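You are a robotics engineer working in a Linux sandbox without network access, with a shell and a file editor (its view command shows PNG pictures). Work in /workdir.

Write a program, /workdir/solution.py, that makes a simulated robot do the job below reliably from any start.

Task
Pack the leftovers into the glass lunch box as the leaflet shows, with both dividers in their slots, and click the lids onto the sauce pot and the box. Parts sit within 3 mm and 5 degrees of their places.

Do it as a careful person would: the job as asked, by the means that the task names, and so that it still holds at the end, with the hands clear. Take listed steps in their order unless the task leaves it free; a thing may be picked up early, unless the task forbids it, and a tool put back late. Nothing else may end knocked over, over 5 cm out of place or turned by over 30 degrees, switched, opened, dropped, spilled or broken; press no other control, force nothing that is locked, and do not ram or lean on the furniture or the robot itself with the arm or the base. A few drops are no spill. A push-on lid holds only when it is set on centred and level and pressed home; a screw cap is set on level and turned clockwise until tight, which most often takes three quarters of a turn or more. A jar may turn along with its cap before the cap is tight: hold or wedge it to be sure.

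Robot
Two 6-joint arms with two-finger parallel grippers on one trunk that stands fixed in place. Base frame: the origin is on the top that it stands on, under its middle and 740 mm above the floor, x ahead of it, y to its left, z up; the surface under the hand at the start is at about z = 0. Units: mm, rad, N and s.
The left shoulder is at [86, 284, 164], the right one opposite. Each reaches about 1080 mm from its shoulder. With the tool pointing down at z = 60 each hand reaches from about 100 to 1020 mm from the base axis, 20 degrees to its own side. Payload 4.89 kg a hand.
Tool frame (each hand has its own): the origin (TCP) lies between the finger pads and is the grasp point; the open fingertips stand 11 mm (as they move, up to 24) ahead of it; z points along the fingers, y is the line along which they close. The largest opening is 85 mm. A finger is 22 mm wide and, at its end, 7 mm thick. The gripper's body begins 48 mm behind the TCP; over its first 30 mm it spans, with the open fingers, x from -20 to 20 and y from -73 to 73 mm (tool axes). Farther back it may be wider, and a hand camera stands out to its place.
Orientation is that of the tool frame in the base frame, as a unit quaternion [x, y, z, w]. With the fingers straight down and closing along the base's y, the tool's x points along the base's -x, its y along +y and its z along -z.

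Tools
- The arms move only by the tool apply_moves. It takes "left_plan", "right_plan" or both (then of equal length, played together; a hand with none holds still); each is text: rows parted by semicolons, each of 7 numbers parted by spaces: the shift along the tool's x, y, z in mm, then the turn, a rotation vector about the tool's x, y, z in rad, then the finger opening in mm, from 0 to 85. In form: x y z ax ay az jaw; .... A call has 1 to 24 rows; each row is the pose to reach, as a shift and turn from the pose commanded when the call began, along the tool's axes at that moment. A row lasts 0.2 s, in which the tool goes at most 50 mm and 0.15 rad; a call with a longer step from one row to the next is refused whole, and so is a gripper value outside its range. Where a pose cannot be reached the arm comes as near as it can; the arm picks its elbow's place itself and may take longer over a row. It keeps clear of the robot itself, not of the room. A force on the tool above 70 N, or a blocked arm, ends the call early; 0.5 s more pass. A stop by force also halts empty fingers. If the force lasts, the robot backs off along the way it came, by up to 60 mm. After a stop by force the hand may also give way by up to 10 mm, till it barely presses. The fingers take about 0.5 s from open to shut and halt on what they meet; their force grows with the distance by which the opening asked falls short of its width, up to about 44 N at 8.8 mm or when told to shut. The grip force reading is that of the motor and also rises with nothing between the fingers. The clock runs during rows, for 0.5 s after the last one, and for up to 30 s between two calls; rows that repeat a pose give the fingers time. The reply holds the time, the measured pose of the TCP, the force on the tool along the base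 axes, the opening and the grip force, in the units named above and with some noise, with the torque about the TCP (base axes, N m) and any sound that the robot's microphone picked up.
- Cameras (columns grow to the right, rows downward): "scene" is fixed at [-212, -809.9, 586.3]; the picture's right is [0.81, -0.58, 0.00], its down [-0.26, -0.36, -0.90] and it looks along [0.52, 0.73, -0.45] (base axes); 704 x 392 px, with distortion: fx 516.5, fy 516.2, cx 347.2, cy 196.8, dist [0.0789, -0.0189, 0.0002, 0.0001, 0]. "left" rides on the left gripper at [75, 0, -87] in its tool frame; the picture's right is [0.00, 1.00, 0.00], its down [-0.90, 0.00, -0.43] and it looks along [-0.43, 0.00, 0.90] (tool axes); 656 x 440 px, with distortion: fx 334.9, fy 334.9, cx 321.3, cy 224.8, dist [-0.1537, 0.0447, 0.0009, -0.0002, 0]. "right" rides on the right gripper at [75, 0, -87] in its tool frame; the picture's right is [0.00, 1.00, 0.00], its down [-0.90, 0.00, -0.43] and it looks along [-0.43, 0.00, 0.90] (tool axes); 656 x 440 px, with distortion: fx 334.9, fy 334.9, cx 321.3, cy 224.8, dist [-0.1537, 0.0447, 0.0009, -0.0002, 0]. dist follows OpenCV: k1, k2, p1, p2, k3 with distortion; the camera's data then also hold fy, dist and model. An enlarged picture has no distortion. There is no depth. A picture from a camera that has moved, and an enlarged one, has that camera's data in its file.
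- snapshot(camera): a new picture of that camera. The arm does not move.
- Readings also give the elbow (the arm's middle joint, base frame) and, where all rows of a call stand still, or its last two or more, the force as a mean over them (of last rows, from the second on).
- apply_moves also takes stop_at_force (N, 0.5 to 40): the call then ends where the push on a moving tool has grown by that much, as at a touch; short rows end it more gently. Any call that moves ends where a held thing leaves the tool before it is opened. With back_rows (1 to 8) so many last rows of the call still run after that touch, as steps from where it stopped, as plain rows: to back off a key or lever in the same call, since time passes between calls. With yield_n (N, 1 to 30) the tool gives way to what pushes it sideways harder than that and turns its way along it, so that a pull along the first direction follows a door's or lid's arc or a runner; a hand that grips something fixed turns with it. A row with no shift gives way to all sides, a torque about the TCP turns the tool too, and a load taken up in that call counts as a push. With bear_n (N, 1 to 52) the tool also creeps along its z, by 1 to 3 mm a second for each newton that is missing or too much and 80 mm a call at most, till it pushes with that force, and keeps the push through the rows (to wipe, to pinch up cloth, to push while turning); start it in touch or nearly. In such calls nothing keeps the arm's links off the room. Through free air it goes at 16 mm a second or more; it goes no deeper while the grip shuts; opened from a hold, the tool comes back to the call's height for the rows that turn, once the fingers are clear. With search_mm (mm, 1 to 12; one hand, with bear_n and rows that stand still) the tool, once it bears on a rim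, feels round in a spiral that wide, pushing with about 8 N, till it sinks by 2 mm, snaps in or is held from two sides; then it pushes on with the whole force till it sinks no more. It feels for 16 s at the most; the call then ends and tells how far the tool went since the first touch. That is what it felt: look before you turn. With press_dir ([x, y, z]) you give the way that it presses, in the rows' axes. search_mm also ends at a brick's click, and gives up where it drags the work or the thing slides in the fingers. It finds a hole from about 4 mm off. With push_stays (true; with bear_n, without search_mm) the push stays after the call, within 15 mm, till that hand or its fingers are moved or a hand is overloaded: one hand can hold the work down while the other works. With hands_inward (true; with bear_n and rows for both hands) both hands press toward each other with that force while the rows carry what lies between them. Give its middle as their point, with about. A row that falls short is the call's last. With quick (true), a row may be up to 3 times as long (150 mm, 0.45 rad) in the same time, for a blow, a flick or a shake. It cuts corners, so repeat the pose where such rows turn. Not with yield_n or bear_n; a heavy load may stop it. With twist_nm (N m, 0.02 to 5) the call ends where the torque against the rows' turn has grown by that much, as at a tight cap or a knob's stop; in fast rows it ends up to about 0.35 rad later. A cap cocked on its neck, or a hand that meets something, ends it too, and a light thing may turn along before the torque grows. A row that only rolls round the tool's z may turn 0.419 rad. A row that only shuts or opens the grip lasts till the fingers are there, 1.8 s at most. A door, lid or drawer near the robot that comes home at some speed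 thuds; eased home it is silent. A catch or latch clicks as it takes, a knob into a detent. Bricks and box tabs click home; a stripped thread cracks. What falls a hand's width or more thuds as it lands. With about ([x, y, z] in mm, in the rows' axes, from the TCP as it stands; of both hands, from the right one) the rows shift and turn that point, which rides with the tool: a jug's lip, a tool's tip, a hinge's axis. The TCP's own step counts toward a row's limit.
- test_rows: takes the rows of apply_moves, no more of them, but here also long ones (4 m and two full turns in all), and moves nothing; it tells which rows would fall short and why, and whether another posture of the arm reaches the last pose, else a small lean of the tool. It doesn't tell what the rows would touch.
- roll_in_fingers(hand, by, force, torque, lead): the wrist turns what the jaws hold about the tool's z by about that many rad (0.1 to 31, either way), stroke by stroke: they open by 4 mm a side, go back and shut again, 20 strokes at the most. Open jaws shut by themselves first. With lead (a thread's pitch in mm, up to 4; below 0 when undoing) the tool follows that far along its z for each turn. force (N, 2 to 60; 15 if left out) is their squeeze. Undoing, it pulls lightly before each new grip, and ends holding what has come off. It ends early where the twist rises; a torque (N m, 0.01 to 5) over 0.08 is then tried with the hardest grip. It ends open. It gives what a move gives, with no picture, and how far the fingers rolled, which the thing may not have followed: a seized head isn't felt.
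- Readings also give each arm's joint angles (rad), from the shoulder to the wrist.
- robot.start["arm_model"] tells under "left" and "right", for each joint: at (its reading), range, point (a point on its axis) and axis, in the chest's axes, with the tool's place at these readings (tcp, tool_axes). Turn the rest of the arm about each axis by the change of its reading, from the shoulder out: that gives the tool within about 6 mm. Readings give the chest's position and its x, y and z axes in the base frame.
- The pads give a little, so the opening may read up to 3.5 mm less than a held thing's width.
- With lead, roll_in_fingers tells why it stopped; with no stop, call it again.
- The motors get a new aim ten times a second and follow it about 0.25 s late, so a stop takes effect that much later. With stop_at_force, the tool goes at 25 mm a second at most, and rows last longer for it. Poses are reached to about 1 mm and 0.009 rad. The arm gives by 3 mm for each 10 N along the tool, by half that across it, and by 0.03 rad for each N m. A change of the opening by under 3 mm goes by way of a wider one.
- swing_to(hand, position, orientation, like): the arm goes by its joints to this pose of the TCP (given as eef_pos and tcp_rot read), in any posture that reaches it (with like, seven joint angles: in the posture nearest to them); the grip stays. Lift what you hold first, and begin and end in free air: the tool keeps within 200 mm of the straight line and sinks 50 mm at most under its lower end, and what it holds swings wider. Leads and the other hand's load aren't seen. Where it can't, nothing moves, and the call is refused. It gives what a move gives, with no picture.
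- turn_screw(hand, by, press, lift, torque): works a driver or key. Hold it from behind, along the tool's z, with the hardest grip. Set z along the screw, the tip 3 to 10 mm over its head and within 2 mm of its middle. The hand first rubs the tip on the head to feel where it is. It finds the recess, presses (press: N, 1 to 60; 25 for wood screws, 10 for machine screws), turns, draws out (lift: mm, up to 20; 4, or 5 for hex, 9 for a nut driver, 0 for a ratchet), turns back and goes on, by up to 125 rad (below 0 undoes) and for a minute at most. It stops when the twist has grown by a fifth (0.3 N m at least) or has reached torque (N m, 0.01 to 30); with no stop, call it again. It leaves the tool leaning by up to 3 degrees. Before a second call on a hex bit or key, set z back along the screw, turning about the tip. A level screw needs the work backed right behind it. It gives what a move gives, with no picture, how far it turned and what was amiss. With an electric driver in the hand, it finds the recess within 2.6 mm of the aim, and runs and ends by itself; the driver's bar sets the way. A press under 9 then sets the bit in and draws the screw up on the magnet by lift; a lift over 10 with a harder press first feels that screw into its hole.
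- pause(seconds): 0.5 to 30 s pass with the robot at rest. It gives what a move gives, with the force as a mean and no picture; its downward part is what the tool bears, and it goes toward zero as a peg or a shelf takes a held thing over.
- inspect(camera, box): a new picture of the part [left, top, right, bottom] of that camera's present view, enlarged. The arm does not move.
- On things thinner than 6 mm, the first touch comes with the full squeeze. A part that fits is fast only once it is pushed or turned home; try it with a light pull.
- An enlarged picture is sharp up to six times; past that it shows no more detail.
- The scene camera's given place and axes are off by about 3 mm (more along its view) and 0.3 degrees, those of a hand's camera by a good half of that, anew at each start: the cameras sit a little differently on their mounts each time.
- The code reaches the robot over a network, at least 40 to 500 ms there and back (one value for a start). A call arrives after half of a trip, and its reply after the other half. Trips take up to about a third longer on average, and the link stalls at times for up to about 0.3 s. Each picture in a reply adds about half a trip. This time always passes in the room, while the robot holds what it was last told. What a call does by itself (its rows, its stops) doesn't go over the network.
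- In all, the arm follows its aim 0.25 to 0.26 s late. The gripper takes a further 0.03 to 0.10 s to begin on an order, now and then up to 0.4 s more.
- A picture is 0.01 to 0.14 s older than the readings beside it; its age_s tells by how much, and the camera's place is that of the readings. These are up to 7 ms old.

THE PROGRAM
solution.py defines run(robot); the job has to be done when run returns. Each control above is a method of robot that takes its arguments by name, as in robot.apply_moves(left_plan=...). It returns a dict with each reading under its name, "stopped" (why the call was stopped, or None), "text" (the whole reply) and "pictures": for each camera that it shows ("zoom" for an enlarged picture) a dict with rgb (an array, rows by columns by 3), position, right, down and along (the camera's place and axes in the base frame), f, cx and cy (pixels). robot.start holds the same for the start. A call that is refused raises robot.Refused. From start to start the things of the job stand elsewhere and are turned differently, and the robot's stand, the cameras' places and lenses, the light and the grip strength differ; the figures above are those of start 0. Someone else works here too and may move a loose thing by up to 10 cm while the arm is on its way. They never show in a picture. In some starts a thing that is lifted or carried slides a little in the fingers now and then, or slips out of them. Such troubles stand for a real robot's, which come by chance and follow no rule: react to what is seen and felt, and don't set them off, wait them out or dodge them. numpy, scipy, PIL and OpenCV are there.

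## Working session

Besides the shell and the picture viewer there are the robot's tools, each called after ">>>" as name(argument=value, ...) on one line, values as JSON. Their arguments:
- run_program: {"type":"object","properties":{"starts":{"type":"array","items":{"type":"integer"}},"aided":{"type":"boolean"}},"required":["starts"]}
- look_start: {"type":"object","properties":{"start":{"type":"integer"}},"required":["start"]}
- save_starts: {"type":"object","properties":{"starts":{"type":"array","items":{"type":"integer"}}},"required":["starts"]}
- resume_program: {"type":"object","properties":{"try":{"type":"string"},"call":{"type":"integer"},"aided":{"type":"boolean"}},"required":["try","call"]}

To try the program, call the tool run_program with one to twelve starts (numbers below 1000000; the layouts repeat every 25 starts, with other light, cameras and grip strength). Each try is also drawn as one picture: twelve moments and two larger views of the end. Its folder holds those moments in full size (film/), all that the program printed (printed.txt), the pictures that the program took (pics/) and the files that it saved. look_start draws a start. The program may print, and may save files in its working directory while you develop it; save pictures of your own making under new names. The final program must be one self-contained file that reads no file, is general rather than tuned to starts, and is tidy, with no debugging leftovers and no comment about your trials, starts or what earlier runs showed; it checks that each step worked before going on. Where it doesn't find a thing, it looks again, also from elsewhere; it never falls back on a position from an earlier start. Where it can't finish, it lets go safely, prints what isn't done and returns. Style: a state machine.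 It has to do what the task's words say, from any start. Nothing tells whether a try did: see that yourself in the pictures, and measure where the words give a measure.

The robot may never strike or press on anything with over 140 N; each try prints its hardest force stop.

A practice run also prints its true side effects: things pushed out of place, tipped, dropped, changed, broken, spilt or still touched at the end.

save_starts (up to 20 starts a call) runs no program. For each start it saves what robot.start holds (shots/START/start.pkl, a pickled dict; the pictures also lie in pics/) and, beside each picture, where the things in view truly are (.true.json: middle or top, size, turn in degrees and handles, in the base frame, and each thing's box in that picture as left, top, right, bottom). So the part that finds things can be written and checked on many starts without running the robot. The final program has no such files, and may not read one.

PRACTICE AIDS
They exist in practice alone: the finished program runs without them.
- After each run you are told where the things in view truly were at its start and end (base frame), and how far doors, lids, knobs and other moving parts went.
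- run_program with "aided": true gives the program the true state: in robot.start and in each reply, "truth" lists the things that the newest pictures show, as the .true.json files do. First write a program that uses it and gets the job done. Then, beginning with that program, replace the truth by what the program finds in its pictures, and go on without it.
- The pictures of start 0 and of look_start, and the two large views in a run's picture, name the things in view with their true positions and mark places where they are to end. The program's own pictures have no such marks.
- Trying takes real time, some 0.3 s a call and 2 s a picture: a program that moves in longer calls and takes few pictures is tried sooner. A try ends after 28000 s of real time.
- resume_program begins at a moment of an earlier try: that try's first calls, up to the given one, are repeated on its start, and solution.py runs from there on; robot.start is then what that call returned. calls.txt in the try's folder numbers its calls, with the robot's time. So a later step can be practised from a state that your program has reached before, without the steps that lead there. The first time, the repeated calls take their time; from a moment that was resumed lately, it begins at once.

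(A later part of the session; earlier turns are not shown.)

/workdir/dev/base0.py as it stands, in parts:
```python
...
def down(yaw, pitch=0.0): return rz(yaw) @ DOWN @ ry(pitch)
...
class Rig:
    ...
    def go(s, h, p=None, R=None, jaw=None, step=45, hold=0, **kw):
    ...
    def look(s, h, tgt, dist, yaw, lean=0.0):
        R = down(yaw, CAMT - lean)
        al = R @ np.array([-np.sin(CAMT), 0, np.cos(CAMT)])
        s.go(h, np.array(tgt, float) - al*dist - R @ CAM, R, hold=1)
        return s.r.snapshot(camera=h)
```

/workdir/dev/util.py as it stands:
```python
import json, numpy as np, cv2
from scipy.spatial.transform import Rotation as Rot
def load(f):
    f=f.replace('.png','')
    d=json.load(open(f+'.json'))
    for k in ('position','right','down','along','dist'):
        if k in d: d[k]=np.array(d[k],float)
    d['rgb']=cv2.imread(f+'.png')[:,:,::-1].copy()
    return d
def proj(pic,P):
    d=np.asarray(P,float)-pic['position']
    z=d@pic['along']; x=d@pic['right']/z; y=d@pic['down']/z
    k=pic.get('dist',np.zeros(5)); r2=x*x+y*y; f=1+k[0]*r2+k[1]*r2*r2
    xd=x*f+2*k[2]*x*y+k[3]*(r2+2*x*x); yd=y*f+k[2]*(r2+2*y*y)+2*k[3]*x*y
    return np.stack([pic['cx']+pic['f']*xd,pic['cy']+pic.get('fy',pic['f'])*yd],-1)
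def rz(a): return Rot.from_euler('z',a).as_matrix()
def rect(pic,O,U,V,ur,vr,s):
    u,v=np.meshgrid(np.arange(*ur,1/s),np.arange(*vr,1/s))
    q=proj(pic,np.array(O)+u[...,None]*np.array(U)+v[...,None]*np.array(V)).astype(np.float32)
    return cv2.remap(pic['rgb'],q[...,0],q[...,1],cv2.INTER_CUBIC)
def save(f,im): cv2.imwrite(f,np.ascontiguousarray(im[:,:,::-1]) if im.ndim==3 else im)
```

View /workdir/pics/panel4.png

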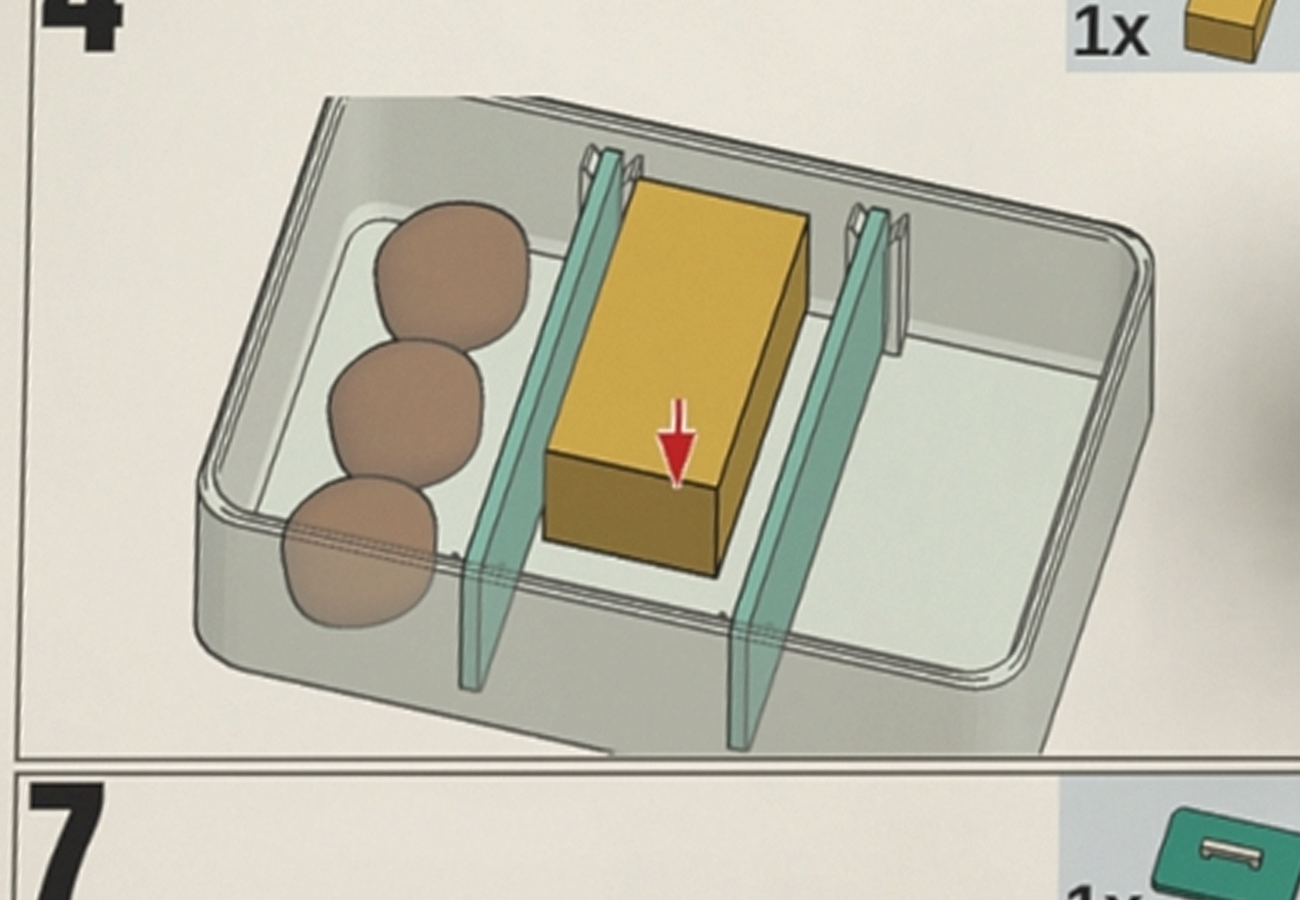

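View /workdir/pics/panel6.png

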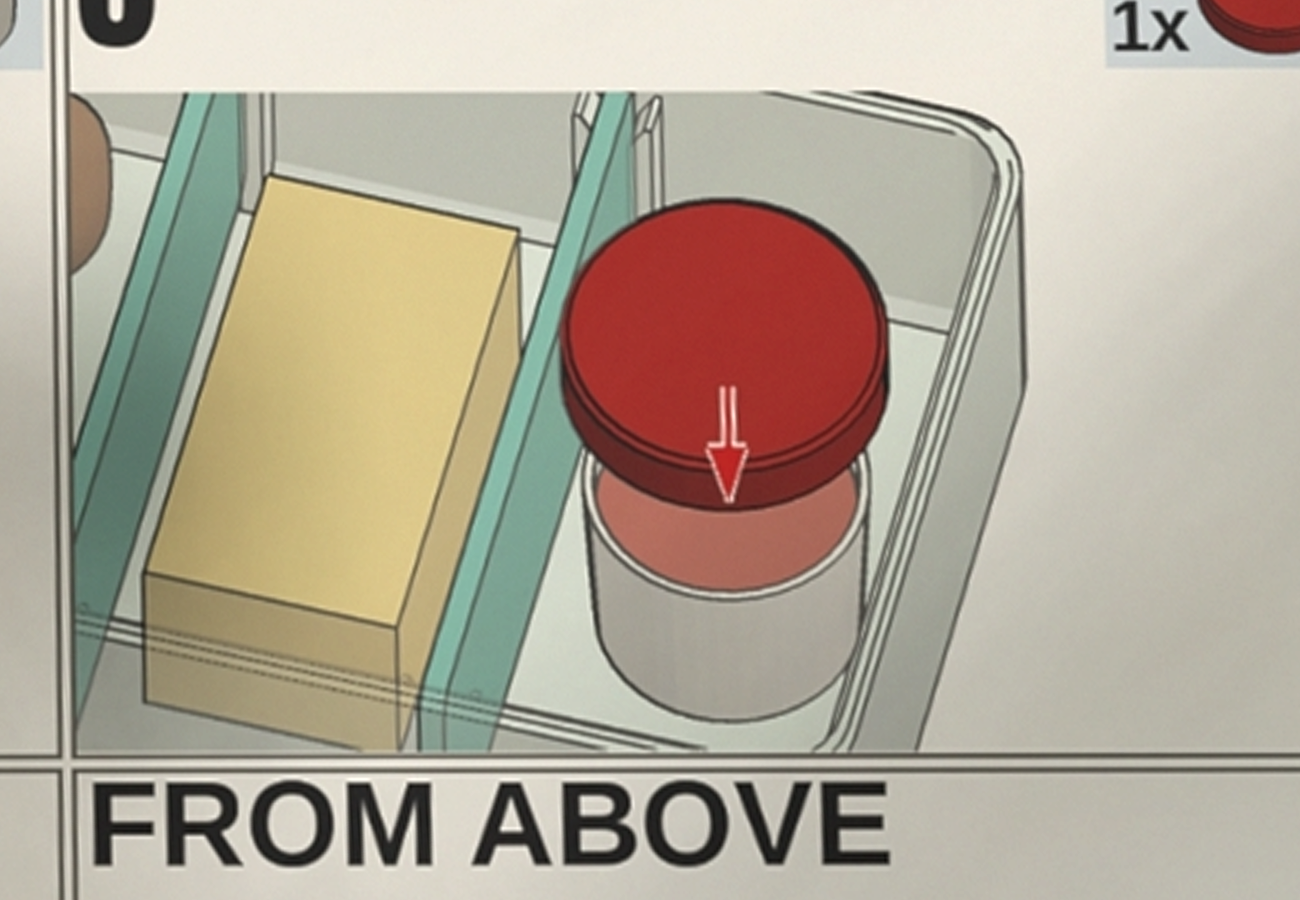

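```bash
cd /workdir; cat dev/base0.py > solution.py; cat >> solution.py <<'EOF'

def run(robot):
    g = Rig(robot)
    g.go('left', [350, 200, 250], down(np.pi/2))
    for i in range(3):
        r = robot.pause(seconds=0.5); print(r['clock'], r['left_eef_pos'], r['left_tcp_rot'], r['left_force'])
    for d in ([0.3,0,0],[0.3,0,0],[0.3,0,0],[-0.3,0,0],[-0.3,0,0],[-0.3,0,0],[0,0.5,0],[0,0.5,0],[0,-0.5,0],[0,-0.5,0],[0,0,-1],[0,0,-1],[0,0,1],[0,0,1],[0,0,-40],[0,0,40]):
        g.go('left', g.p['left']+d, hold=1)
    print('truth' in g.last, g.last.get('truth'))
    g.look('right', [350,200,270], 300, np.pi/2, np.pi/2)
    for j in (85,76,50,34,15,4,0):
        g.go('left', jaw=j, hold=3)
        robot.inspect(camera='right', box=[201,144,441,305])
        robot.snapshot(camera='left')
    g.go('left', R=down(0), jaw=85)
    robot.snapshot(camera='right')
    print(robot.test_rows(left_plan='300 -150 230 0 0 0 85; 250 0 230 0 0 0 85; 200 100 230 0 0 0 85')['text'])
EOF
```

```text
(no output)
```

>>> run_program(starts=[1], aided=true)

```text
start 1: the program ran to its end; ended at 48 s after 46 calls; force stops 0; side effects: none; picture: runs/006_start1/film.png
truly, at the start (base frame, mm): glass lunch box middle [384.0, 38.0, 30.0], turned 13.0 degrees; divider middle [233.0, 230.0, 31.0], turned -89.0 degrees; divider middle [234.0, 182.0, 31.0], turned -89.0 degrees; meatball middle [509.0, 404.0, 21.0], turned -94.0 degrees; meatball middle [499.0, 537.0, 16.0], turned -8.0 degrees; meatball middle [441.0, 453.0, 21.0], turned -13.0 degrees; cornbread middle [166.0, 61.0, 17.0], turned 170.0 degrees; sauce pot middle [216.0, -104.0, 18.0], turned 115.0 degrees; sauce pot lid middle [329.0, -101.0, 6.0], turned -177.0 degrees; lunch box lid middle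 [265.0, -301.0, 21.0], turned -49.0 degrees; leaflet middle [620.0, -10.0, 133.0], turned -90.0 degrees; supper plate middle [445.0, 385.0, 10.0], turned -93.0 degrees
truly, at the end (base frame, mm): glass lunch box middle [384.0, 38.0, 30.0], turned 13.0 degrees; divider middle [233.0, 230.0, 31.0], turned -89.0 degrees; divider middle [234.0, 182.0, 31.0], turned -89.0 degrees; meatball middle [509.0, 404.0, 21.0], turned -94.0 degrees; meatball middle [499.0, 537.0, 16.0], turned -8.0 degrees; meatball middle [441.0, 453.0, 21.0], turned -13.0 degrees; cornbread middle [166.0, 61.0, 17.0], turned 170.0 degrees; sauce pot middle [216.0, -104.0, 18.0], turned 115.0 degrees; sauce pot lid middle [329.0, -101.0, 6.0], turned -177.0 degrees; lunch box lid middle [265.0, -301.0, 21.0], turned -49.0 degrees; drying block middle [234.0, 206.0, 12.0], turned -89.0 degrees; supper plate middle [445.0, 385.0, 10.0], turned -93.0 degrees; leaflet middle [620.0, -10.0, 133.0], turned -90.0 degrees
.0, 44.0, 36.0], 'yaw': 115.0, 'tilt': 0, 'foot_top_z': [0.0, 36.0]}, {'name': 'sauce pot lid', 'centre': [329.0, -101.0, 6.0], 'size': [50.0, 50.0, 11.0], 'yaw': -177.0, 'tilt': 0, 'foot_top_z': [0.0, 11.0]}, {'name': 'lunch box lid', 'centre': [265.0, -301.0, 21.0], 'size': [200.0, 136.0, 41.0], 'yaw': -49.0, 'tilt': 0, 'foot_top_z': [0.0, 41.0], 'handles': [[265.0, -301.0, 34.0]]}, {'name': 'drying block', 'centre': [234.0, 206.0, 12.0], 'size': [90.0, 70.0, 24.0], 'yaw': -89.0, 'tilt': 0, 'foot_top_z': [0.0, 24.0]}, {'name': 'leaflet', 'centre': [620.0, -10.0, 133.0], 'size': [420.0, 193.0, 265.0], 'yaw': -90.0, 'tilt': 0, 'foot_top_z': [0.0, 265.0]}, {'name': 'supper plate', 'centre': [445.0, 385.0, 10.0], 'size': [210.0, 210.0, 19.0], 'yaw': -93.0, 'tilt': 0, 'foot_top_z': [0.0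, 19.0]}]
right t 28.1 cmd [350.   10.8 300.4] got [350.2, 10.5, 301.0] rerr [ 0.0037 -0.0018 -0.0078] F [-0.8, -0.3, -0.8] T [0.03, 0.06, -0.03] gap 85.0 0.1 stop None [] 2.6s
left t 29.9 cmd [350. 200. 250.] got [349.6, 202.0, 250.3] rerr [-0.0042  0.0014  0.0028] F [-0.2, 0.0, 0.1] T [-0.02, 0.03, 0.04] gap 85.3 0.0 stop None [] 0.8s
left t 32.2 cmd [350. 200. 250.] got [349.6, 202.0, 250.3] rerr [-0.0042  0.0014  0.0028] F [-0.1, 1.1, 0.5] T [0.03, -0.01, 0.02] gap 76.5 0.0 stop None [] 1.4s
left t 34.5 cmd [350. 200. 250.] got [349.6, 202.0, 250.3] rerr [-0.0042  0.0014  0.0028] F [-0.5, 0.0, 0.7] T [0.03, 0.03, 0.01] gap 50.5 0.2 stop None [] 1.1s
left t 36.8 cmd [350. 200. 250.] got [349.6, 202.0, 250.3] rerr [-0.0042  0.0014  0.0028] F [-0.1, -0.7, 0.6] T [0.01, 0.01, 0.02] gap 34.2 0.0 stop None [] 1.2s
left t 39.1 cmd [350. 200. 250.] got [349.6, 202.0, 250.3] rerr [-0.0042  0.0014  0.0028] F [0.4, -0.8, 0.3] T [0.0, 0.0, -0.03] gap 15.2 0.0 stop None [] 1.3s
left t 41.5 cmd [350. 200. 250.] got [349.6, 202.0, 250.3] rerr [-0.0042  0.0014  0.0028] F [0.1, -0.3, -0.4] T [0.04, -0.03, 0.02] gap 4.4 0.2 stop None [] 1.6s
left t 43.8 cmd [350. 200. 250.] got [349.6, 202.0, 250.3] rerr [-0.0042  0.0014  0.0028] F [-0.7, 0.1, -0.2] T [-0.01, 0.0, 0.02] gap 0.0 16.9 stop None [] 1.1s
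left t 47.5 cmd [350. 200. 250.] got [350.4, 200.4, 250.8] rerr [0.    0.004 0.002] F [-0.1, 0.6, -0.2] T [0.0, 0.01, -0.01] gap 84.9 0.1 stop None [] 2.6s
left hand would fall short: row 1, 2, 3 (row 1: the arm would meet the robot's body; short by 20.0 mm and 0.0 rad; no clear posture reaches the last pose from here; it does with the tool turned by [0.367, 0.367, 0.0] rad about the base axes)
```

```bash
cd /workdir; head -20 runs/006_start1/printed.txt | cut -c1-110; ls runs/006_start1/pics/*.png | xargs -n1 basename | tr '\n' ' '; cat > /tmp/a.py <<'EOF'
import sys,glob; sys.path.insert(0,'/workdir/dev')
from util import *
D='/workdir/runs/006_start1/pics/'
out=[]
for f in sorted(glob.glob(D+'*zoom.png'))[:6]:
    im=rect(load(f),[349.6,202-11,250.3],[1,0,0],[0,0,-1],(-10,80),(-70,30),5)
    im=np.clip(255*(im/255.)**0.6,0,255).astype(np.uint8)
    for x in range(-10,80,10):
        cv2.putText(im,str(x),((x+10)*5-5,495),0,0.35,(255,0,0))
        for z in range(-70,30,10):
            cv2.circle(im,((x+10)*5,(z+70)*5),1,(255,0,0))
            if x==-10: cv2.putText(im,str(z),(0,(z+70)*5),0,0.35,(255,0,0))
    out.append(im)
save('/workdir/pics/m.png',np.vstack([np.hstack(out[:3]),np.hstack(out[3:])]))
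EOF
python3 /tmp/a.py
```

```text
left t 3.0 cmd [350. 200. 250.] got [350.0, 200.4, 252.2] rerr [-0.     -0.      0.0057] F [0.4, -0.3, 0.4] T 
4.2 [350.5, 200.8, 252.3] [0.708, -0.706, 0.001, 0.002] [0.0, 1.0, 0.1]
5.4 [350.5, 200.8, 252.3] [0.708, -0.706, 0.001, 0.002] [0.9, 0.2, -0.3]
6.6 [350.5, 200.8, 252.3] [0.708, -0.706, 0.001, 0.002] [0.3, 0.2, 0.8]
left t 7.7 cmd [350.3 200.  250. ] got [350.5, 200.8, 252.3] rerr [-0.0042  0.0014  0.0028] F [1.2, 0.2, 0.0] 
left t 8.8 cmd [350.6 200.  250. ] got [350.8, 199.9, 251.1] rerr [-0.0042  0.0014  0.0028] F [-0.3, 0.2, -0.2
left t 10.0 cmd [350.9 200.  250. ] got [350.8, 199.9, 251.2] rerr [-0.0042  0.0014  0.0028] F [-0.2, -0.5, 0.
left t 11.1 cmd [350.6 200.  250. ] got [351.0, 199.8, 250.3] rerr [-0.0042  0.0014  0.0028] F [-0.7, 0.0, 0.0
left t 12.2 cmd [350.3 200.  250. ] got [351.0, 199.8, 250.3] rerr [-0.0042  0.0014  0.0028] F [-1.2, -0.4, -0
left t 13.3 cmd [350. 200. 250.] got [351.0, 199.8, 250.3] rerr [-0.0042  0.0014  0.0028] F [-1.2, -0.5, 0.1] 
left t 14.4 cmd [350.  200.5 250. ] got [350.5, 200.7, 250.1] rerr [-0.0042  0.0014  0.0028] F [-0.2, -0.2, -0
left t 15.5 cmd [350. 201. 250.] got [350.5, 200.7, 250.1] rerr [-0.0042  0.0014  0.0028] F [0.4, 0.2, 0.0] T 
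left t 16.6 cmd [350.  200.5 250. ] got [350.5, 200.7, 250.1] rerr [-0.0042  0.0014  0.0028] F [0.4, -0.9, 0.0
left t 17.7 cmd [350. 200. 250.] got [350.5, 200.7, 250.1] rerr [-0.0042  0.0014  0.0028] F [-0.6, 0.8, -0.3] 
left t 18.8 cmd [350. 200. 249.] got [350.5, 200.7, 249.1] rerr [-0.0042  0.0014  0.0028] F [0.3, 0.5, -0.3] T
left t 19.9 cmd [350. 200. 248.] got [350.6, 200.7, 248.0] rerr [-0.0042  0.0014  0.0028] F [0.4, -1.2, 0.6] T
left t 21.1 cmd [350. 200. 249.] got [350.6, 200.5, 249.2] rerr [-0.0042  0.0014  0.0028] F [0.8, -0.6, -1.0] 
left t 22.1 cmd [350. 200. 250.] got [350.5, 200.7, 250.1] rerr [-0.0042  0.0014  0.0028] F [0.6, 0.6, 0.3] T 
left t 23.3 cmd [350. 200. 210.] got [350.4, 201.2, 209.1] rerr [-0.0042  0.0042  0.0028] F [-0.7, 0.1, 0.2] T
left t 24.4 cmd [350. 200. 250.] got [349.5, 202.0, 250.4] rerr [-0.0042  0.0014  0.0028] F [0.0, 0.2, -0.1] T
000_left.png 000_right.png 000_scene.png 027_right.png 029_zoom.png 030_left.png 032_zoom.png 033_left.png 036_zoom.png 037_left.png 039_zoom.png 040_left.png 042_zoom.png 043_left.png 046_zoom.png 047_left.png 049_zoom.png 050_left.png 053_right.png 
```

View /workdir/pics/m.png

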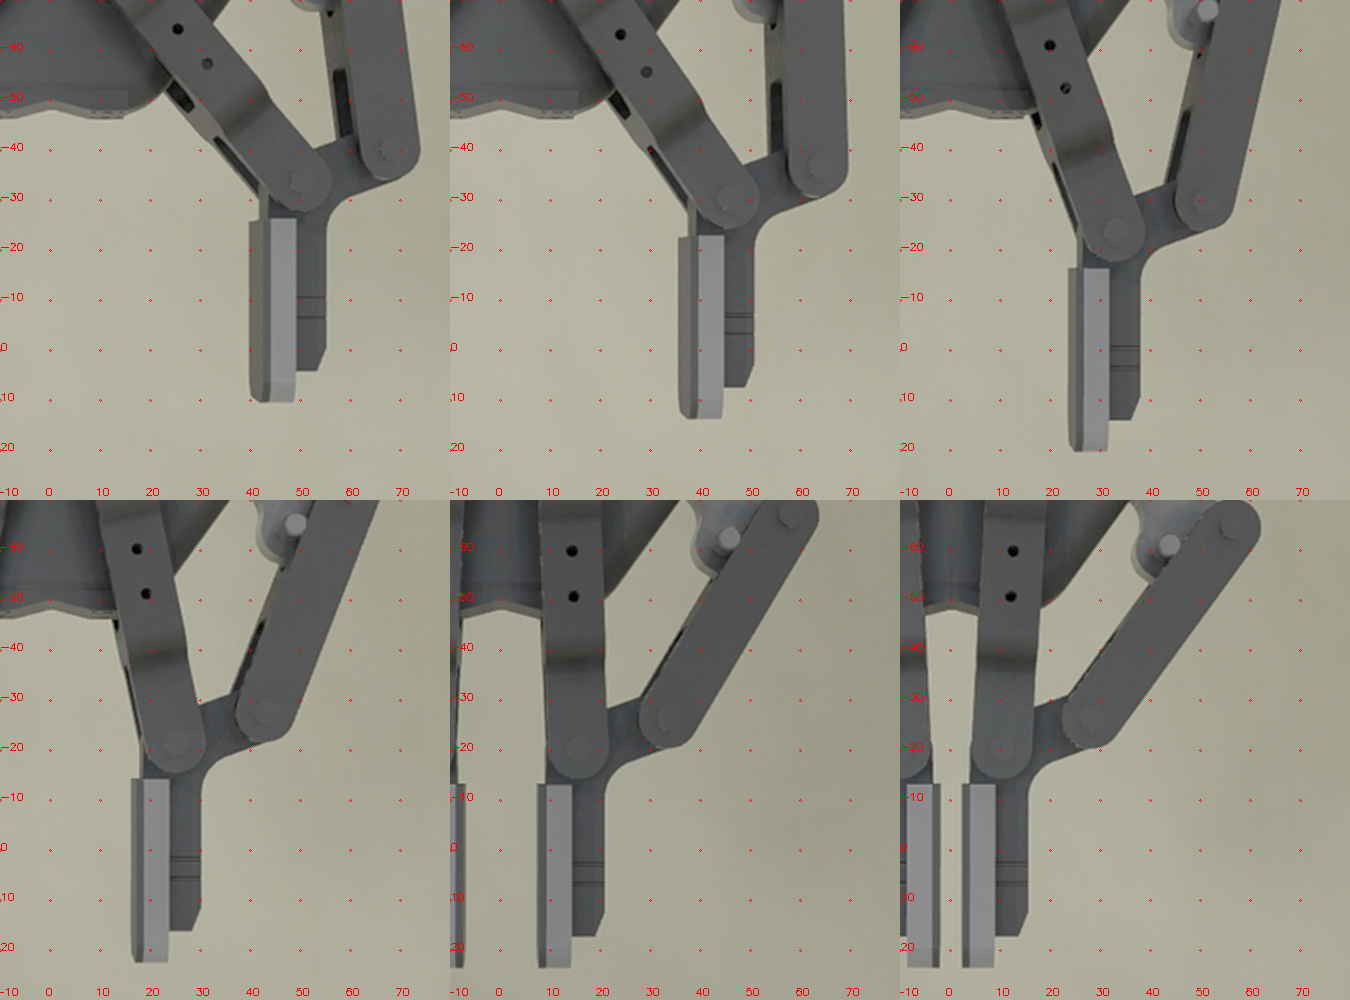

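```bash
cd /workdir; cat > dev/base1.py <<'EOF'
import time, pickle
import numpy as np
import cv2
from scipy.spatial.transform import Rotation as Rot

DOWN = np.diag([-1.0, 1.0, -1.0])
def rz(a): return Rot.from_euler('z', a).as_matrix()
def ry(a): return Rot.from_euler('y', a).as_matrix()
def rx(a): return Rot.from_euler('x', a).as_matrix()
def down(yaw, pitch=0.0): return rz(yaw) @ DOWN @ ry(pitch)
CAM = np.array([75., 0, -87]); CAMT = np.arcsin(0.4288)
rad=np.radians
def tip(g): return np.interp(g,[0,15,34,50,76,85],[23.8,23.8,22.7,20.3,14,10.7])
def near(a, ref=0, per=np.pi): return ref+(a-ref+per/2)%per-per/2
class Rig:
    def __init__(s, robot):
        s.r = robot; s.last = robot.start
        s.j = {h: min(85., robot.start[h+'_finger_gap']) for h in ('left','right')}
    def p(s,h): return np.array(s.last[h+'_eef_pos'], float)
    def R(s,h): return Rot.from_quat(s.last[h+'_tcp_rot']).as_matrix()
    def show(s,h,tag=''):
        L=s.last
        extra=[l for l in L['text'].split('\n') if not l.startswith(('left_','right_','chest','clock','left joints','right joints'))]
        print(tag,h, 't', L['clock'], 'got', L[h+'_eef_pos'], 'F', L[h+'_force'], 'T', L[h+'_wrist_torque'],'gap', L[h+'_finger_gap'], L[h+'_grasp_force'], 'stop', L['stopped'], extra)
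    def rows(s,h,rows,**kw):
        s.last = s.r.apply_moves(**{h+'_plan': '; '.join(' '.join('%.4f' % v for v in r) for r in rows)}, **kw)
        s.j[h]=rows[-1][6]
    def go(s, h, p=None, R=None, jaw=None, step=45, hold=0, quiet=False, **kw):
        p = s.p(h) if p is None else np.array(p, float); R = s.R(h) if R is None else R
        jaw = s.j[h] if jaw is None else jaw
        while True:
            d = s.R(h).T @ (p - s.p(h)); w = Rot.from_matrix(s.R(h).T @ R).as_rotvec()
            n = max(1, int(np.ceil(max(np.linalg.norm(d)/step, np.linalg.norm(w)/0.14))))
            m = min(n, 24-hold)
            rows = [[*(d*i/n), *(w*i/n), jaw] for i in range(1, m+1)]
            if m == n: rows += [rows[-1]]*hold
            s.rows(h,rows,**kw)
            if not quiet: s.show(h,str(p.round(1)))
            if m == n or s.last['stopped']: return s.last
    def fine(s,h,p,R,jaw=None):
        es=[]
        for i in range(6):
            s.go(h,p,R,jaw,hold=1,quiet=True)
            e=s.p(h)-p; w=Rot.from_matrix(s.R(h)@R.T).as_rotvec(); es.append((e.round(1).tolist(), round(np.linalg.norm(w),4)))
            if np.linalg.norm(e)<0.5 and np.linalg.norm(w)<0.005: break
        print('fine',es)
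    def look(s, h, tgt, dist, yaw, lean=0.0):
        R = down(yaw, CAMT - lean)
        al = R @ np.array([-np.sin(CAMT), 0, np.cos(CAMT)])
        s.go(h, np.array(tgt, float) - al*dist - R @ CAM, R, hold=1)
        return s.r.snapshot(camera=h)
    def truth(s,name,cam=None):
        T=(s.r.snapshot(camera=cam) if cam else s.last).get('truth',[])
        return [t for t in T if t['name']==name]
    def rel(s,cam=None):
        T=(s.r.snapshot(camera=cam) if cam else s.last).get('truth',[])
        b=[t for t in T if t['name']=='glass lunch box']
        if not b: print('no box'); return
        b=b[0]; print('  box',b['centre'],b['yaw'])
        for t in T:
            d=rz(-rad(b['yaw']))@(np.array(t['centre'])-[*b['centre'][:2],0])
            if abs(d[0])<100 and abs(d[1])<70 and t is not b: print('  ',t['name'],d.round(1),t['yaw']-b['yaw'],t['tilt'],t['size'])
EOF
cat dev/base1.py > solution.py; cat >> solution.py <<'EOF'

def run(robot):
    g = Rig(robot); h='left'
    b=g.truth('glass lunch box')[0]; B=np.array([*b['centre'][:2],0]); by=rad(b['yaw']); Rb=rz(by)
    divs=g.truth('divider')
    g.go('right',[400,-300,300])
    for d,x in zip(divs,(-31,31)):
        c=np.array(d['centre']); R=down(near(rad(d['yaw'])+np.pi/2))
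        g.go(h,[*c[:2],130],R,30)
        g.fine(h,[*c[:2],85],R)
        g.fine(h,[*c[:2],58],R)
        g.go(h,jaw=0,hold=2)
        g.go(h,[*c[:2],130],R,step=15)
        print(g.truth('divider'))
        print(g.truth('divider','left'))
        R=down(near(by+np.pi/2,-1))
        g.go(h,B+Rb@[x,0,130],R)
        g.fine(h,B+Rb@[x,0,116],R)
        g.rel('left')
        g.go(h,B+Rb@[x,0,50],R,step=4,stop_at_force=6)
        g.rel('left')
        g.go(h,jaw=20,hold=2)
        g.go(h,B+Rb@[x,0,130],R)
        g.rel('left')
EOF
```

```text
(no output)
```

>>> run_program(starts=[1], aided=true)

```text
start 1: the program ran to its end; ended at 64 s after 48 calls; force stops 0; side effects: none; picture: runs/007_start1/film.png
truly, at the start (base frame, mm): glass lunch box middle [384.0, 38.0, 30.0], turned 13.0 degrees; divider middle [233.0, 230.0, 31.0], turned -89.0 degrees; divider middle [234.0, 182.0, 31.0], turned -89.0 degrees; meatball middle [509.0, 404.0, 21.0], turned -94.0 degrees; meatball middle [499.0, 537.0, 16.0], turned -8.0 degrees; meatball middle [441.0, 453.0, 21.0], turned -13.0 degrees; cornbread middle [166.0, 61.0, 17.0], turned 170.0 degrees; sauce pot middle [216.0, -104.0, 18.0], turned 115.0 degrees; sauce pot lid middle [329.0, -101.0, 6.0], turned -177.0 degrees; lunch box lid middle [265.0, -301.0, 21.0], turned -49.0 degrees; leaflet middle [620.0, -10.0, 133.0], turned -90.0 degrees; supper plate middle [445.0, 385.0, 10.0], turned -93.0 degrees
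truly, at the end (base frame, mm): glass lunch box middle [384.0, 37.0, 30.0], turned 13.0 degrees; divider middle [355.0, 29.0, 31.0], turned -167.0 degrees; divider middle [414.0, 43.0, 31.0], turned -167.0 degrees; cornbread middle [166.0, 61.0, 17.0], turned 170.0 degrees; sauce pot middle [216.0, -104.0, 18.0], turned 115.0 degrees; sauce pot lid middle [329.0, -101.0, 6.0], turned -177.0 degrees; lunch box lid middle [265.0, -301.0, 21.0], turned -49.0 degrees; leaflet middle [620.0, -10.0, 133.0], turned -90.0 degrees; drying block middle [234.0, 206.0, 12.0], turned -89.0 degrees; supper plate middle [445.0, 385.0, 10.0], turned -93.0 degrees
[-0.02, -0.01, -0.05] gap 30.1 0.0 stop None []
fine [([0.2, 0.1, 0.2], np.float64(0.0047))]
fine [([0.8, -0.8, -0.3], np.float64(0.0057)), ([0.2, 0.1, 0.9], np.float64(0.0047)), ([-0.4, -0.1, -0.2], np.float64(0.0047))]
[233.6 181.9  57.8] left t 45.0 got [233.6, 181.9, 57.8] F [-0.1, 0.4, 1.2] T [0.0, -0.01, 0.03] gap 4.0 17.4 stop None []
[234. 182. 130.] left t 46.8 got [232.5, 181.9, 129.4] F [0.6, 0.0, 0.3] T [0.01, 0.01, 0.0] gap 4.0 17.4 stop None []
[{'name': 'divider', 'centre': [354.0, 30.0, 31.0], 'size': [4.0, 118.0, 49.0], 'yaw': -167.0, 'tilt': 0, 'foot_top_z': [6.0, 55.0]}, {'name': 'divider', 'centre': [234.0, 182.0, 102.0], 'size': [4.0, 118.0, 49.0], 'yaw': -89.0, 'tilt': 0, 'foot_top_z': [78.0, 127.0]}]
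[{'name': 'divider', 'centre': [354.0, 30.0, 31.0], 'size': [4.0, 118.0, 49.0], 'yaw': -167.0, 'tilt': 0, 'foot_top_z': [6.0, 55.0]}, {'name': 'divider', 'centre': [234.0, 182.0, 102.0], 'size': [4.0, 118.0, 49.0], 'yaw': -89.0, 'tilt': 0, 'foot_top_z': [78.0, 127.0]}]
[414.2  45.  130. ] left t 49.9 got [414.9, 44.7, 130.5] F [-0.4, 0.3, 0.7] T [-0.03, 0.0, 0.02] gap 4.0 17.4 stop None []
fine [([-0.5, 0.1, -0.1], np.float64(0.0062)), ([0.8, 0.6, -0.2], np.float64(0.0047)), ([-0.2, 0.0, 0.6], np.float64(0.0047)), ([-0.1, 0.2, 0.5], np.float64(0.0084)), ([-0.0, 0.2, -0.6], np.float64(0.0082)), ([-0.0, 0.2, -0.7], np.float64(0.0047))]
  box [384.0, 38.0, 30.0] 13.0
   divider [-31.  -1.  31.] -180.0 0 [4.0, 118.0, 49.0]
   divider [30.6 -0.9 88. ] -180.0 0 [4.0, 118.0, 49.0]
[414.2  45.   50. ] left t 61.0 got [414.2, 43.7, 57.8] F [0.3, -0.8, 1.1] T [0.05, 0.01, -0.02] gap 4.0 17.7 stop stopped in row 17 (left hand): the force on the tool changed by as much as was asked; the commanded pose now lies on the row's line, as far along as the tool got ["stopped in row 17 (left hand): the force on the tool changed by as much as was asked; the commanded pose now lies on the row's line, as far along as the tool got"]
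  box [384.0, 37.0, 30.0] 13.0
   divider [-30.1  -1.3  31. ] -180.0 0 [4.0, 118.0, 49.0]
   divider [30.6 -0.9 31. ] -180.0 0 [4.0, 118.0, 49.0]
[414.2  43.7  57.8] left t 62.9 got [413.7, 44.7, 57.6] F [-0.8, -0.3, 0.2] T [0.0, -0.02, 0.02] gap 20.0 0.0 stop None []
[414.2  45.  130. ] left t 64.0 got [413.8, 44.2, 127.8] F [0.1, 0.1, 0.5] T [-0.01, 0.01, -0.02] gap 20.0 0.1 stop None []
  box [384.0, 37.0, 30.0] 13.0
   divider [-30.1  -1.3  31. ] -180.0 0 [4.0, 118.0, 49.0]
   divider [30.6 -0.9 31. ] -180.0 0 [4.0, 118.0, 49.0]
```

```bash
cd /workdir; cut -c1-330 runs/007_start1/printed.txt; tail -1 runs/007_start1/calls.txt
```

```text
[ 400. -300.  300.] right t 2.0 got [398.3, -301.2, 298.1] F [0.3, -0.2, -0.6] T [-0.08, -0.02, -0.01] gap 85.0 0.1 stop None []
[233. 230. 130.] left t 5.3 got [234.2, 230.1, 130.4] F [0.9, 0.4, -0.6] T [0.0, -0.02, 0.01] gap 29.5 0.0 stop None []
fine [([0.1, -1.1, -0.8], np.float64(0.0063)), ([-0.2, 0.2, 0.4], np.float64(0.0072)), ([-0.2, 0.0, 0.4], np.float64(0.0083)), ([-0.1, 0.1, 0.4], np.float64(0.0072)), ([-0.1, -0.1, -1.0], np.float64(0.0114)), ([0.8, 0.5, 0.2], np.float64(0.0072))]
fine [([-0.3, 0.8, 0.6], np.float64(0.0063)), ([0.2, -0.2, -0.3], np.float64(0.0063)), ([-0.2, -0.4, -0.2], np.float64(0.0021))]
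[232.8 229.6  57.8] left t 17.0 got [232.8, 229.6, 57.8] F [0.3, 0.0, 0.3] T [-0.04, 0.01, 0.0] gap 3.8 17.5 stop None []
[233. 230. 130.] left t 18.7 got [233.4, 230.2, 130.3] F [0.8, -0.8, -0.4] T [0.03, -0.01, -0.04] gap 3.8 17.6 stop None []
[{'name': 'divider', 'centre': [234.0, 230.0, 103.0], 'size': [4.0, 118.0, 49.0], 'yaw': -89.0, 'tilt': 0, 'foot_top_z': [78.0, 128.0]}, {'name': 'divider', 'centre': [234.0, 182.0, 31.0], 'size': [4.0, 118.0, 49.0], 'yaw': -89.0, 'tilt': 0, 'foot_top_z': [6.0, 55.0]}]
[{'name': 'divider', 'centre': [234.0, 230.0, 103.0], 'size': [4.0, 118.0, 49.0], 'yaw': -89.0, 'tilt': 0, 'foot_top_z': [78.0, 127.0]}, {'name': 'divider', 'centre': [234.0, 182.0, 31.0], 'size': [4.0, 118.0, 49.0], 'yaw': -89.0, 'tilt': 0, 'foot_top_z': [6.0, 55.0]}]
[353.8  31.  130. ] left t 21.8 got [353.5, 30.5, 129.6] F [-1.0, 0.1, -0.5] T [0.01, 0.0, 0.03] gap 3.8 17.2 stop None []
fine [([-0.3, 0.7, 0.2], np.float64(0.0052)), ([-0.2, -0.1, -0.3], np.float64(0.0085)), ([-0.4, -0.1, 0.6], np.float64(0.0042)), ([-0.5, 0.5, -0.4], np.float64(0.0042)), ([0.2, -0.0, 0.1], np.float64(0.0092)), ([0.2, -0.0, 0.1], np.float64(0.0042))]
  box [384.0, 38.0, 30.0] 13.0
   divider [-30.8  -0.1  89. ] -180.0 0 [4.0, 118.0, 49.0]
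[353.8  31.   50. ] left t 32.9 got [354.3, 30.8, 57.7] F [-0.2, 0.5, 0.1] T [-0.01, 0.04, 0.05] gap 3.8 17.5 stop stopped in row 17 (left hand): the force on the tool changed by as much as was asked; the commanded pose now lies on the row's line, as far along as the tool got ["stopped in row 17 (left hand): the force on the too
  box [384.0, 38.0, 30.0] 13.0
   divider [-31.  -1.  31.] -180.0 0 [4.0, 118.0, 49.0]
[354.3  30.8  57.7] left t 34.7 got [354.2, 30.8, 57.6] F [-0.1, -0.2, 0.1] T [-0.01, -0.01, -0.02] gap 20.1 0.1 stop None []
[353.8  31.  130. ] left t 35.8 got [353.0, 31.5, 130.2] F [-0.1, -0.1, -0.9] T [0.0, 0.02, -0.05] gap 20.1 0.0 stop None []
  box [384.0, 38.0, 30.0] 13.0
   divider [-31.  -1.  31.] -180.0 0 [4.0, 118.0, 49.0]
[234. 182. 130.] left t 38.9 got [234.6, 180.9, 131.1] F [-0.5, 0.2, 0.4] T [-0.02, -0.01, -0.05] gap 30.1 0.0 stop None []
fine [([0.2, 0.1, 0.2], np.float64(0.0047))]
fine [([0.8, -0.8, -0.3], np.float64(0.0057)), ([0.2, 0.1, 0.9], np.float64(0.0047)), ([-0.4, -0.1, -0.2], np.float64(0.0047))]
[233.6 181.9  57.8] left t 45.0 got [233.6, 181.9, 57.8] F [-0.1, 0.4, 1.2] T [0.0, -0.01, 0.03] gap 4.0 17.4 stop None []
[234. 182. 130.] left t 46.8 got [232.5, 181.9, 129.4] F [0.6, 0.0, 0.3] T [0.01, 0.01, 0.0] gap 4.0 17.4 stop None []
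[{'name': 'divider', 'centre': [354.0, 30.0, 31.0], 'size': [4.0, 118.0, 49.0], 'yaw': -167.0, 'tilt': 0, 'foot_top_z': [6.0, 55.0]}, {'name': 'divider', 'centre': [234.0, 182.0, 102.0], 'size': [4.0, 118.0, 49.0], 'yaw': -89.0, 'tilt': 0, 'foot_top_z': [78.0, 127.0]}]
[{'name': 'divider', 'centre': [354.0, 30.0, 31.0], 'size': [4.0, 118.0, 49.0], 'yaw': -167.0, 'tilt': 0, 'foot_top_z': [6.0, 55.0]}, {'name': 'divider', 'centre': [234.0, 182.0, 102.0], 'size': [4.0, 118.0, 49.0], 'yaw': -89.0, 'tilt': 0, 'foot_top_z': [78.0, 127.0]}]
[414.2  45.  130. ] left t 49.9 got [414.9, 44.7, 130.5] F [-0.4, 0.3, 0.7] T [-0.03, 0.0, 0.02] gap 4.0 17.4 stop None []
fine [([-0.5, 0.1, -0.1], np.float64(0.0062)), ([0.8, 0.6, -0.2], np.float64(0.0047)), ([-0.2, 0.0, 0.6], np.float64(0.0047)), ([-0.1, 0.2, 0.5], np.float64(0.0084)), ([-0.0, 0.2, -0.6], np.float64(0.0082)), ([-0.0, 0.2, -0.7], np.float64(0.0047))]
  box [384.0, 38.0, 30.0] 13.0
   divider [-31.  -1.  31.] -180.0 0 [4.0, 118.0, 49.0]
   divider [30.6 -0.9 88. ] -180.0 0 [4.0, 118.0, 49.0]
[414.2  45.   50. ] left t 61.0 got [414.2, 43.7, 57.8] F [0.3, -0.8, 1.1] T [0.05, 0.01, -0.02] gap 4.0 17.7 stop stopped in row 17 (left hand): the force on the tool changed by as much as was asked; the commanded pose now lies on the row's line, as far along as the tool got ["stopped in row 17 (left hand): the force on the too
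  box [384.0, 37.0, 30.0] 13.0
   divider [-30.1  -1.3  31. ] -180.0 0 [4.0, 118.0, 49.0]
   divider [30.6 -0.9 31. ] -180.0 0 [4.0, 118.0, 49.0]
[414.2  43.7  57.8] left t 62.9 got [413.7, 44.7, 57.6] F [-0.8, -0.3, 0.2] T [0.0, -0.02, 0.02] gap 20.0 0.0 stop None []
[414.2  45.  130. ] left t 64.0 got [413.8, 44.2, 127.8] F [0.1, 0.1, 0.5] T [-0.01, 0.01, -0.02] gap 20.0 0.1 stop None []
  box [384.0, 37.0, 30.0] 13.0
   divider [-30.1  -1.3  31. ] -180.0 0 [4.0, 118.0, 49.0]
   divider [30.6 -0.9 31. ] -180.0 0 [4.0, 118.0, 49.0]
48 64.2 s snapshot
```

```bash
cd /workdir; sed -i "s/'stop', L\['stopped'\], extra)/'stop', str(L['stopped'])[:70], [e for e in extra if e!=L['stopped']])/; s/print('fine',es)/print('fine',len(es),es[-1][0])/" dev/base1.py; cat dev/base1.py > solution.py; cat >> solution.py <<'EOF'

def run(robot):
    g = Rig(robot); h='left'
    b=g.truth('glass lunch box')[0]; B=np.array([*b['centre'][:2],0]); by=rad(b['yaw']); Rb=rz(by)
    for c,y in (([509,404,21],38.5),([441,453,21],-38.5),([499,537,16],0)):
        c=np.array(c,float); R=down(0)
        g.go(h,[*c[:2],130],R,50)
        g.fine(h,c+[0,0,22.7-3],R)
        g.go(h,jaw=28,hold=2)
        g.go(h,[*c[:2],130],R,step=15)
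        print(g.truth('meatball','left'))
        R=down(near(by+np.pi/2,-1))
        g.go(h,B+Rb@[-62.5,y,130],R)
        g.fine(h,B+Rb@[-62.5,y,100],R)
        g.rel('left')
        g.go(h,B+Rb@[-62.5,y,35],R,step=4,stop_at_force=4)
        g.rel('left')
        g.go(h,jaw=g.last['left_finger_gap']+2,hold=2)
        g.rel()
        g.go(h,B+Rb@[-62.5,y,130],R,step=10)
        g.rel('left')
    c=np.array([166,61,17.]); R=down(near(rad(170)))
    g.go(h,[*c[:2],130],R,85)
    g.fine(h,c+[0,0,17+14-14],R)
    g.go(h,jaw=71,hold=2)
    g.go(h,[*c[:2],130],R,step=15)
    R=down(near(by))
    g.go(h,B+[0,0,130],R)
    g.fine(h,B+[0,0,100],R); g.rel('left')
    g.go(h,B+[0,0,30],R,step=4,stop_at_force=4)
    g.go(h,jaw=82,hold=2)
    g.go(h,B+[0,0,130],R,step=10); g.rel('left')
    g.go(h,[380,380,200],down(0))
    h='right'
    c=np.array([216,-104,18.]); R=down(near(by))
    g.go(h,[*c[:2],130],R,65)
    g.fine(h,c+[0,0,18+21.3-16],R)
    g.go(h,jaw=38,hold=2)
    g.go(h,[*c[:2],130],R,step=15)
    P=B+Rb@[62.5,0,0]
    g.go(h,P+[0,0,130],R,step=25)
    g.fine(h,P+[0,0,108],R); g.rel('right')
    g.go(h,P+[0,0,35],R,step=4,stop_at_force=4)
    g.go(h,jaw=56,hold=2)
    g.go(h,P+[0,0,130],R,step=10); g.rel('right')
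    pot=g.truth('sauce pot')[0]; P=np.array([*pot['centre'][:2],0])
    c=np.array([329,-101,0.]); R2=down(near(by)+1.57)
    g.go(h,[*c[:2],130],R2,65)
    g.fine(h,c+[0,0,20.3+1.5],R2)
    g.go(h,jaw=40,hold=2)
    g.go(h,[*c[:2],130],R2,step=15)
    g.go(h,P+[0,0,130],R,step=25)
    g.fine(h,P+[0,0,70],R); g.rel('right')
    g.go(h,P+[0,0,45],R,step=2,stop_at_force=4); g.rel()
    for i in range(8):
        g.rows(h,[[0,0,1.5,0,0,0,40]]*3); g.show(h); g.rel()
        if 'click' in g.last['text']: break
    g.go(h,jaw=60,hold=2)
    g.go(h,P+[0,0,130],R,step=10); g.rel('right')
    c=np.array([265,-301,34.]); R2=down(rad(-49))
    g.go(h,[*c[:2],130],R2,45)
    g.fine(h,c+[0,0,23.8-10],R2)
    g.go(h,jaw=0,hold=2)
    g.go(h,[*c[:2],130],R2,step=15)
    g.go(h,B+[0,0,130],R,step=25)
    g.fine(h,B+[0,0,114],R); g.rel('right')
    g.go(h,B+[0,0,90],R,step=2,stop_at_force=4); g.rel()
    for i in range(12):
        g.rows(h,[[0,0,1.5,0,0,0,0]]*3); g.show(h); print(g.truth('lunch box lid'))
        if 'click' in g.last['text']: break
    print(g.last['text']); print(g.last.keys())
    g.go(h,jaw=45,hold=2)
    g.go(h,B+[0,0,200],R,step=10); g.rel('right')
EOF
```

```text
(no output)
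```

>>> resume_program(try="runs/007_start1", call=48, aided=true)

```text
start 1: the program ran to its end; ended at 305 s after 166 calls; force stops 0; side effects: none; picture: runs/008_start1/film.png
truly, at the start (base frame, mm): glass lunch box middle [384.0, 38.0, 30.0], turned 13.0 degrees; divider middle [233.0, 230.0, 31.0], turned -89.0 degrees; divider middle [234.0, 182.0, 31.0], turned -89.0 degrees; meatball middle [509.0, 404.0, 21.0], turned -94.0 degrees; meatball middle [499.0, 537.0, 16.0], turned -8.0 degrees; meatball middle [441.0, 453.0, 21.0], turned -13.0 degrees; cornbread middle [166.0, 61.0, 17.0], turned 170.0 degrees; sauce pot middle [216.0, -104.0, 18.0], turned 115.0 degrees; sauce pot lid middle [329.0, -101.0, 6.0], turned -177.0 degrees; lunch box lid middle [265.0, -301.0, 21.0], turned -49.0 degrees; leaflet middle [620.0, -10.0, 133.0], turned -90.0 degrees; supper plate middle [445.0, 385.0, 10.0], turned -93.0 degrees
truly, at the end (base frame, mm): glass lunch box middle [383.0, 38.0, 30.0], turned 13.0 degrees; divider middle [352.0, 31.0, 31.0], turned -167.0 degrees; divider middle [413.0, 44.0, 31.0], turned -167.0 degrees; meatball middle [315.0, 61.0, 22.0], turned -173.0 degrees; meatball middle [314.0, 10.0, 22.0], turned -54.0 degrees; meatball middle [339.0, -14.0, 22.0], turned -89.0 degrees; cornbread middle [383.0, 38.0, 23.0], turned -167.0 degrees; sauce pot lid middle [449.0, 52.0, 41.0], turned 92.0 degrees; lunch box lid middle [383.0, 38.0, 70.0], turned 13.0 degrees; supper plate middle [445.0, 385.0, 10.0], turned -93.0 degrees; leaflet middle [620.0, -10.0, 133.0], turned -90.0 degrees; drying block middle [234.0, 206.0, 12.0], turned -89.0 degrees
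 136.0, 41.0], 'yaw': 13.0, 'tilt': 0, 'foot_top_z': [49.0, 90.0], 'handles': [[384.0, 38.0, 83.0]]}]
clock: 299.4
left_eef_pos: [379.7, 383.3, 199.4]
left_tcp_rot: [0.002, 1.0, -0.001, 0.003]
left_force: [-0.2, -0.5, -0.5]
left_mean force: [0.02, 0.22, 0.0]
left_wrist_torque: [0.04, -0.02, 0.01]
left_finger_gap: 82.5
left_grasp_force: 0.1
left_joint angles: [-0.318, -0.454, 0.0, 2.297, 1.847, 1.567, -0.321]
left_elbow: [-117.3, 352.4, 548.2]
right_eef_pos: [385.0, 38.3, 92.1]
right_tcp_rot: [-0.114, 0.993, 0.0, 0.0]
right_force: [-5.1, -5.8, 24.8]
right_mean force: [-4.28, -4.75, 24.2]
right_wrist_torque: [-0.1, 0.08, -0.03]
right_finger_gap: 13.7
right_grasp_force: 20.7
right_joint angles: [0.714, 0.314, 0.0, 1.897, 2.211, 1.571, 0.485]
right_elbow: [153.0, -331.4, 570.2]
right joints allow a turn about the tool's z of: [2.443, -3.491]
chest position: [0.0, -0.1, 164.0]
chest axes: [[1.0, 0.0, 0.0003], [0.0, 1.0, 0.0], [-0.0003, 0.0, 1.0]]
hardest press of base, trunk or arm so far: 71 N
stops so far: 8
dict_keys(['stopped', 'text', 'clock', 'left_eef_pos', 'left_tcp_rot', 'left_force', 'left_mean force', 'left_wrist_torque', 'left_finger_gap', 'left_grasp_force', 'left_joint angles', 'left_elbow', 'right_eef_pos', 'right_tcp_rot', 'right_force', 'right_mean force', 'right_wrist_torque', 'right_finger_gap', 'right_grasp_force', 'right_joint angles', 'right_elbow', "right joints allow a turn about the tool's z of", 'chest position', 'chest axes', 'hardest press of base, trunk or arm so far', 'stops so far', 'truth', 'pictures'])
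[385.   38.3  92.1] right t 302.2 got [384.9, 38.2, 92.1] F [0.2, -0.2, -0.3] T [0.01, 0.04, -0.02] gap 45.2 0.0 stop None ['hardest press of base, trunk or arm so far: 71 N', 'stops so far: 8']
[384.  37. 200.] right t 305.1 got [382.5, 36.2, 190.2] F [0.6, -0.2, 0.5] T [-0.02, 0.03, -0.02] gap 45.2 0.0 stop None ['hardest press of base, trunk or arm so far: 71 N', 'stops so far: 8']
  box [383.0, 38.0, 30.0] 13.0
   divider [-31.8   0.2  31. ] -180.0 0 [4.0, 118.0, 49.0]
   divider [30.6 -0.9 31. ] -180.0 0 [4.0, 118.0, 49.0]
   meatball [-61.1  37.7  22. ] -186.0 0 [34.0, 32.0, 32.0]
   meatball [-73.5 -11.8  22. ] -67.0 73 [34.0, 32.0, 32.0]
   meatball [-54.6 -40.8  22. ] -102.0 0 [34.0, 32.0, 32.0]
   cornbread [ 0.  0. 23.] -180.0 0 [40.0, 76.0, 34.0]
   sauce pot [67.5 -1.2 24. ] 101.0 0 [44.0, 44.0, 36.0]
   sauce pot lid [67.5 -1.2 41. ] 79.0 0 [50.0, 50.0, 11.0]
   lunch box lid [ 0.  0. 70.] 0.0 0 [200.0, 136.0, 41.0]
```

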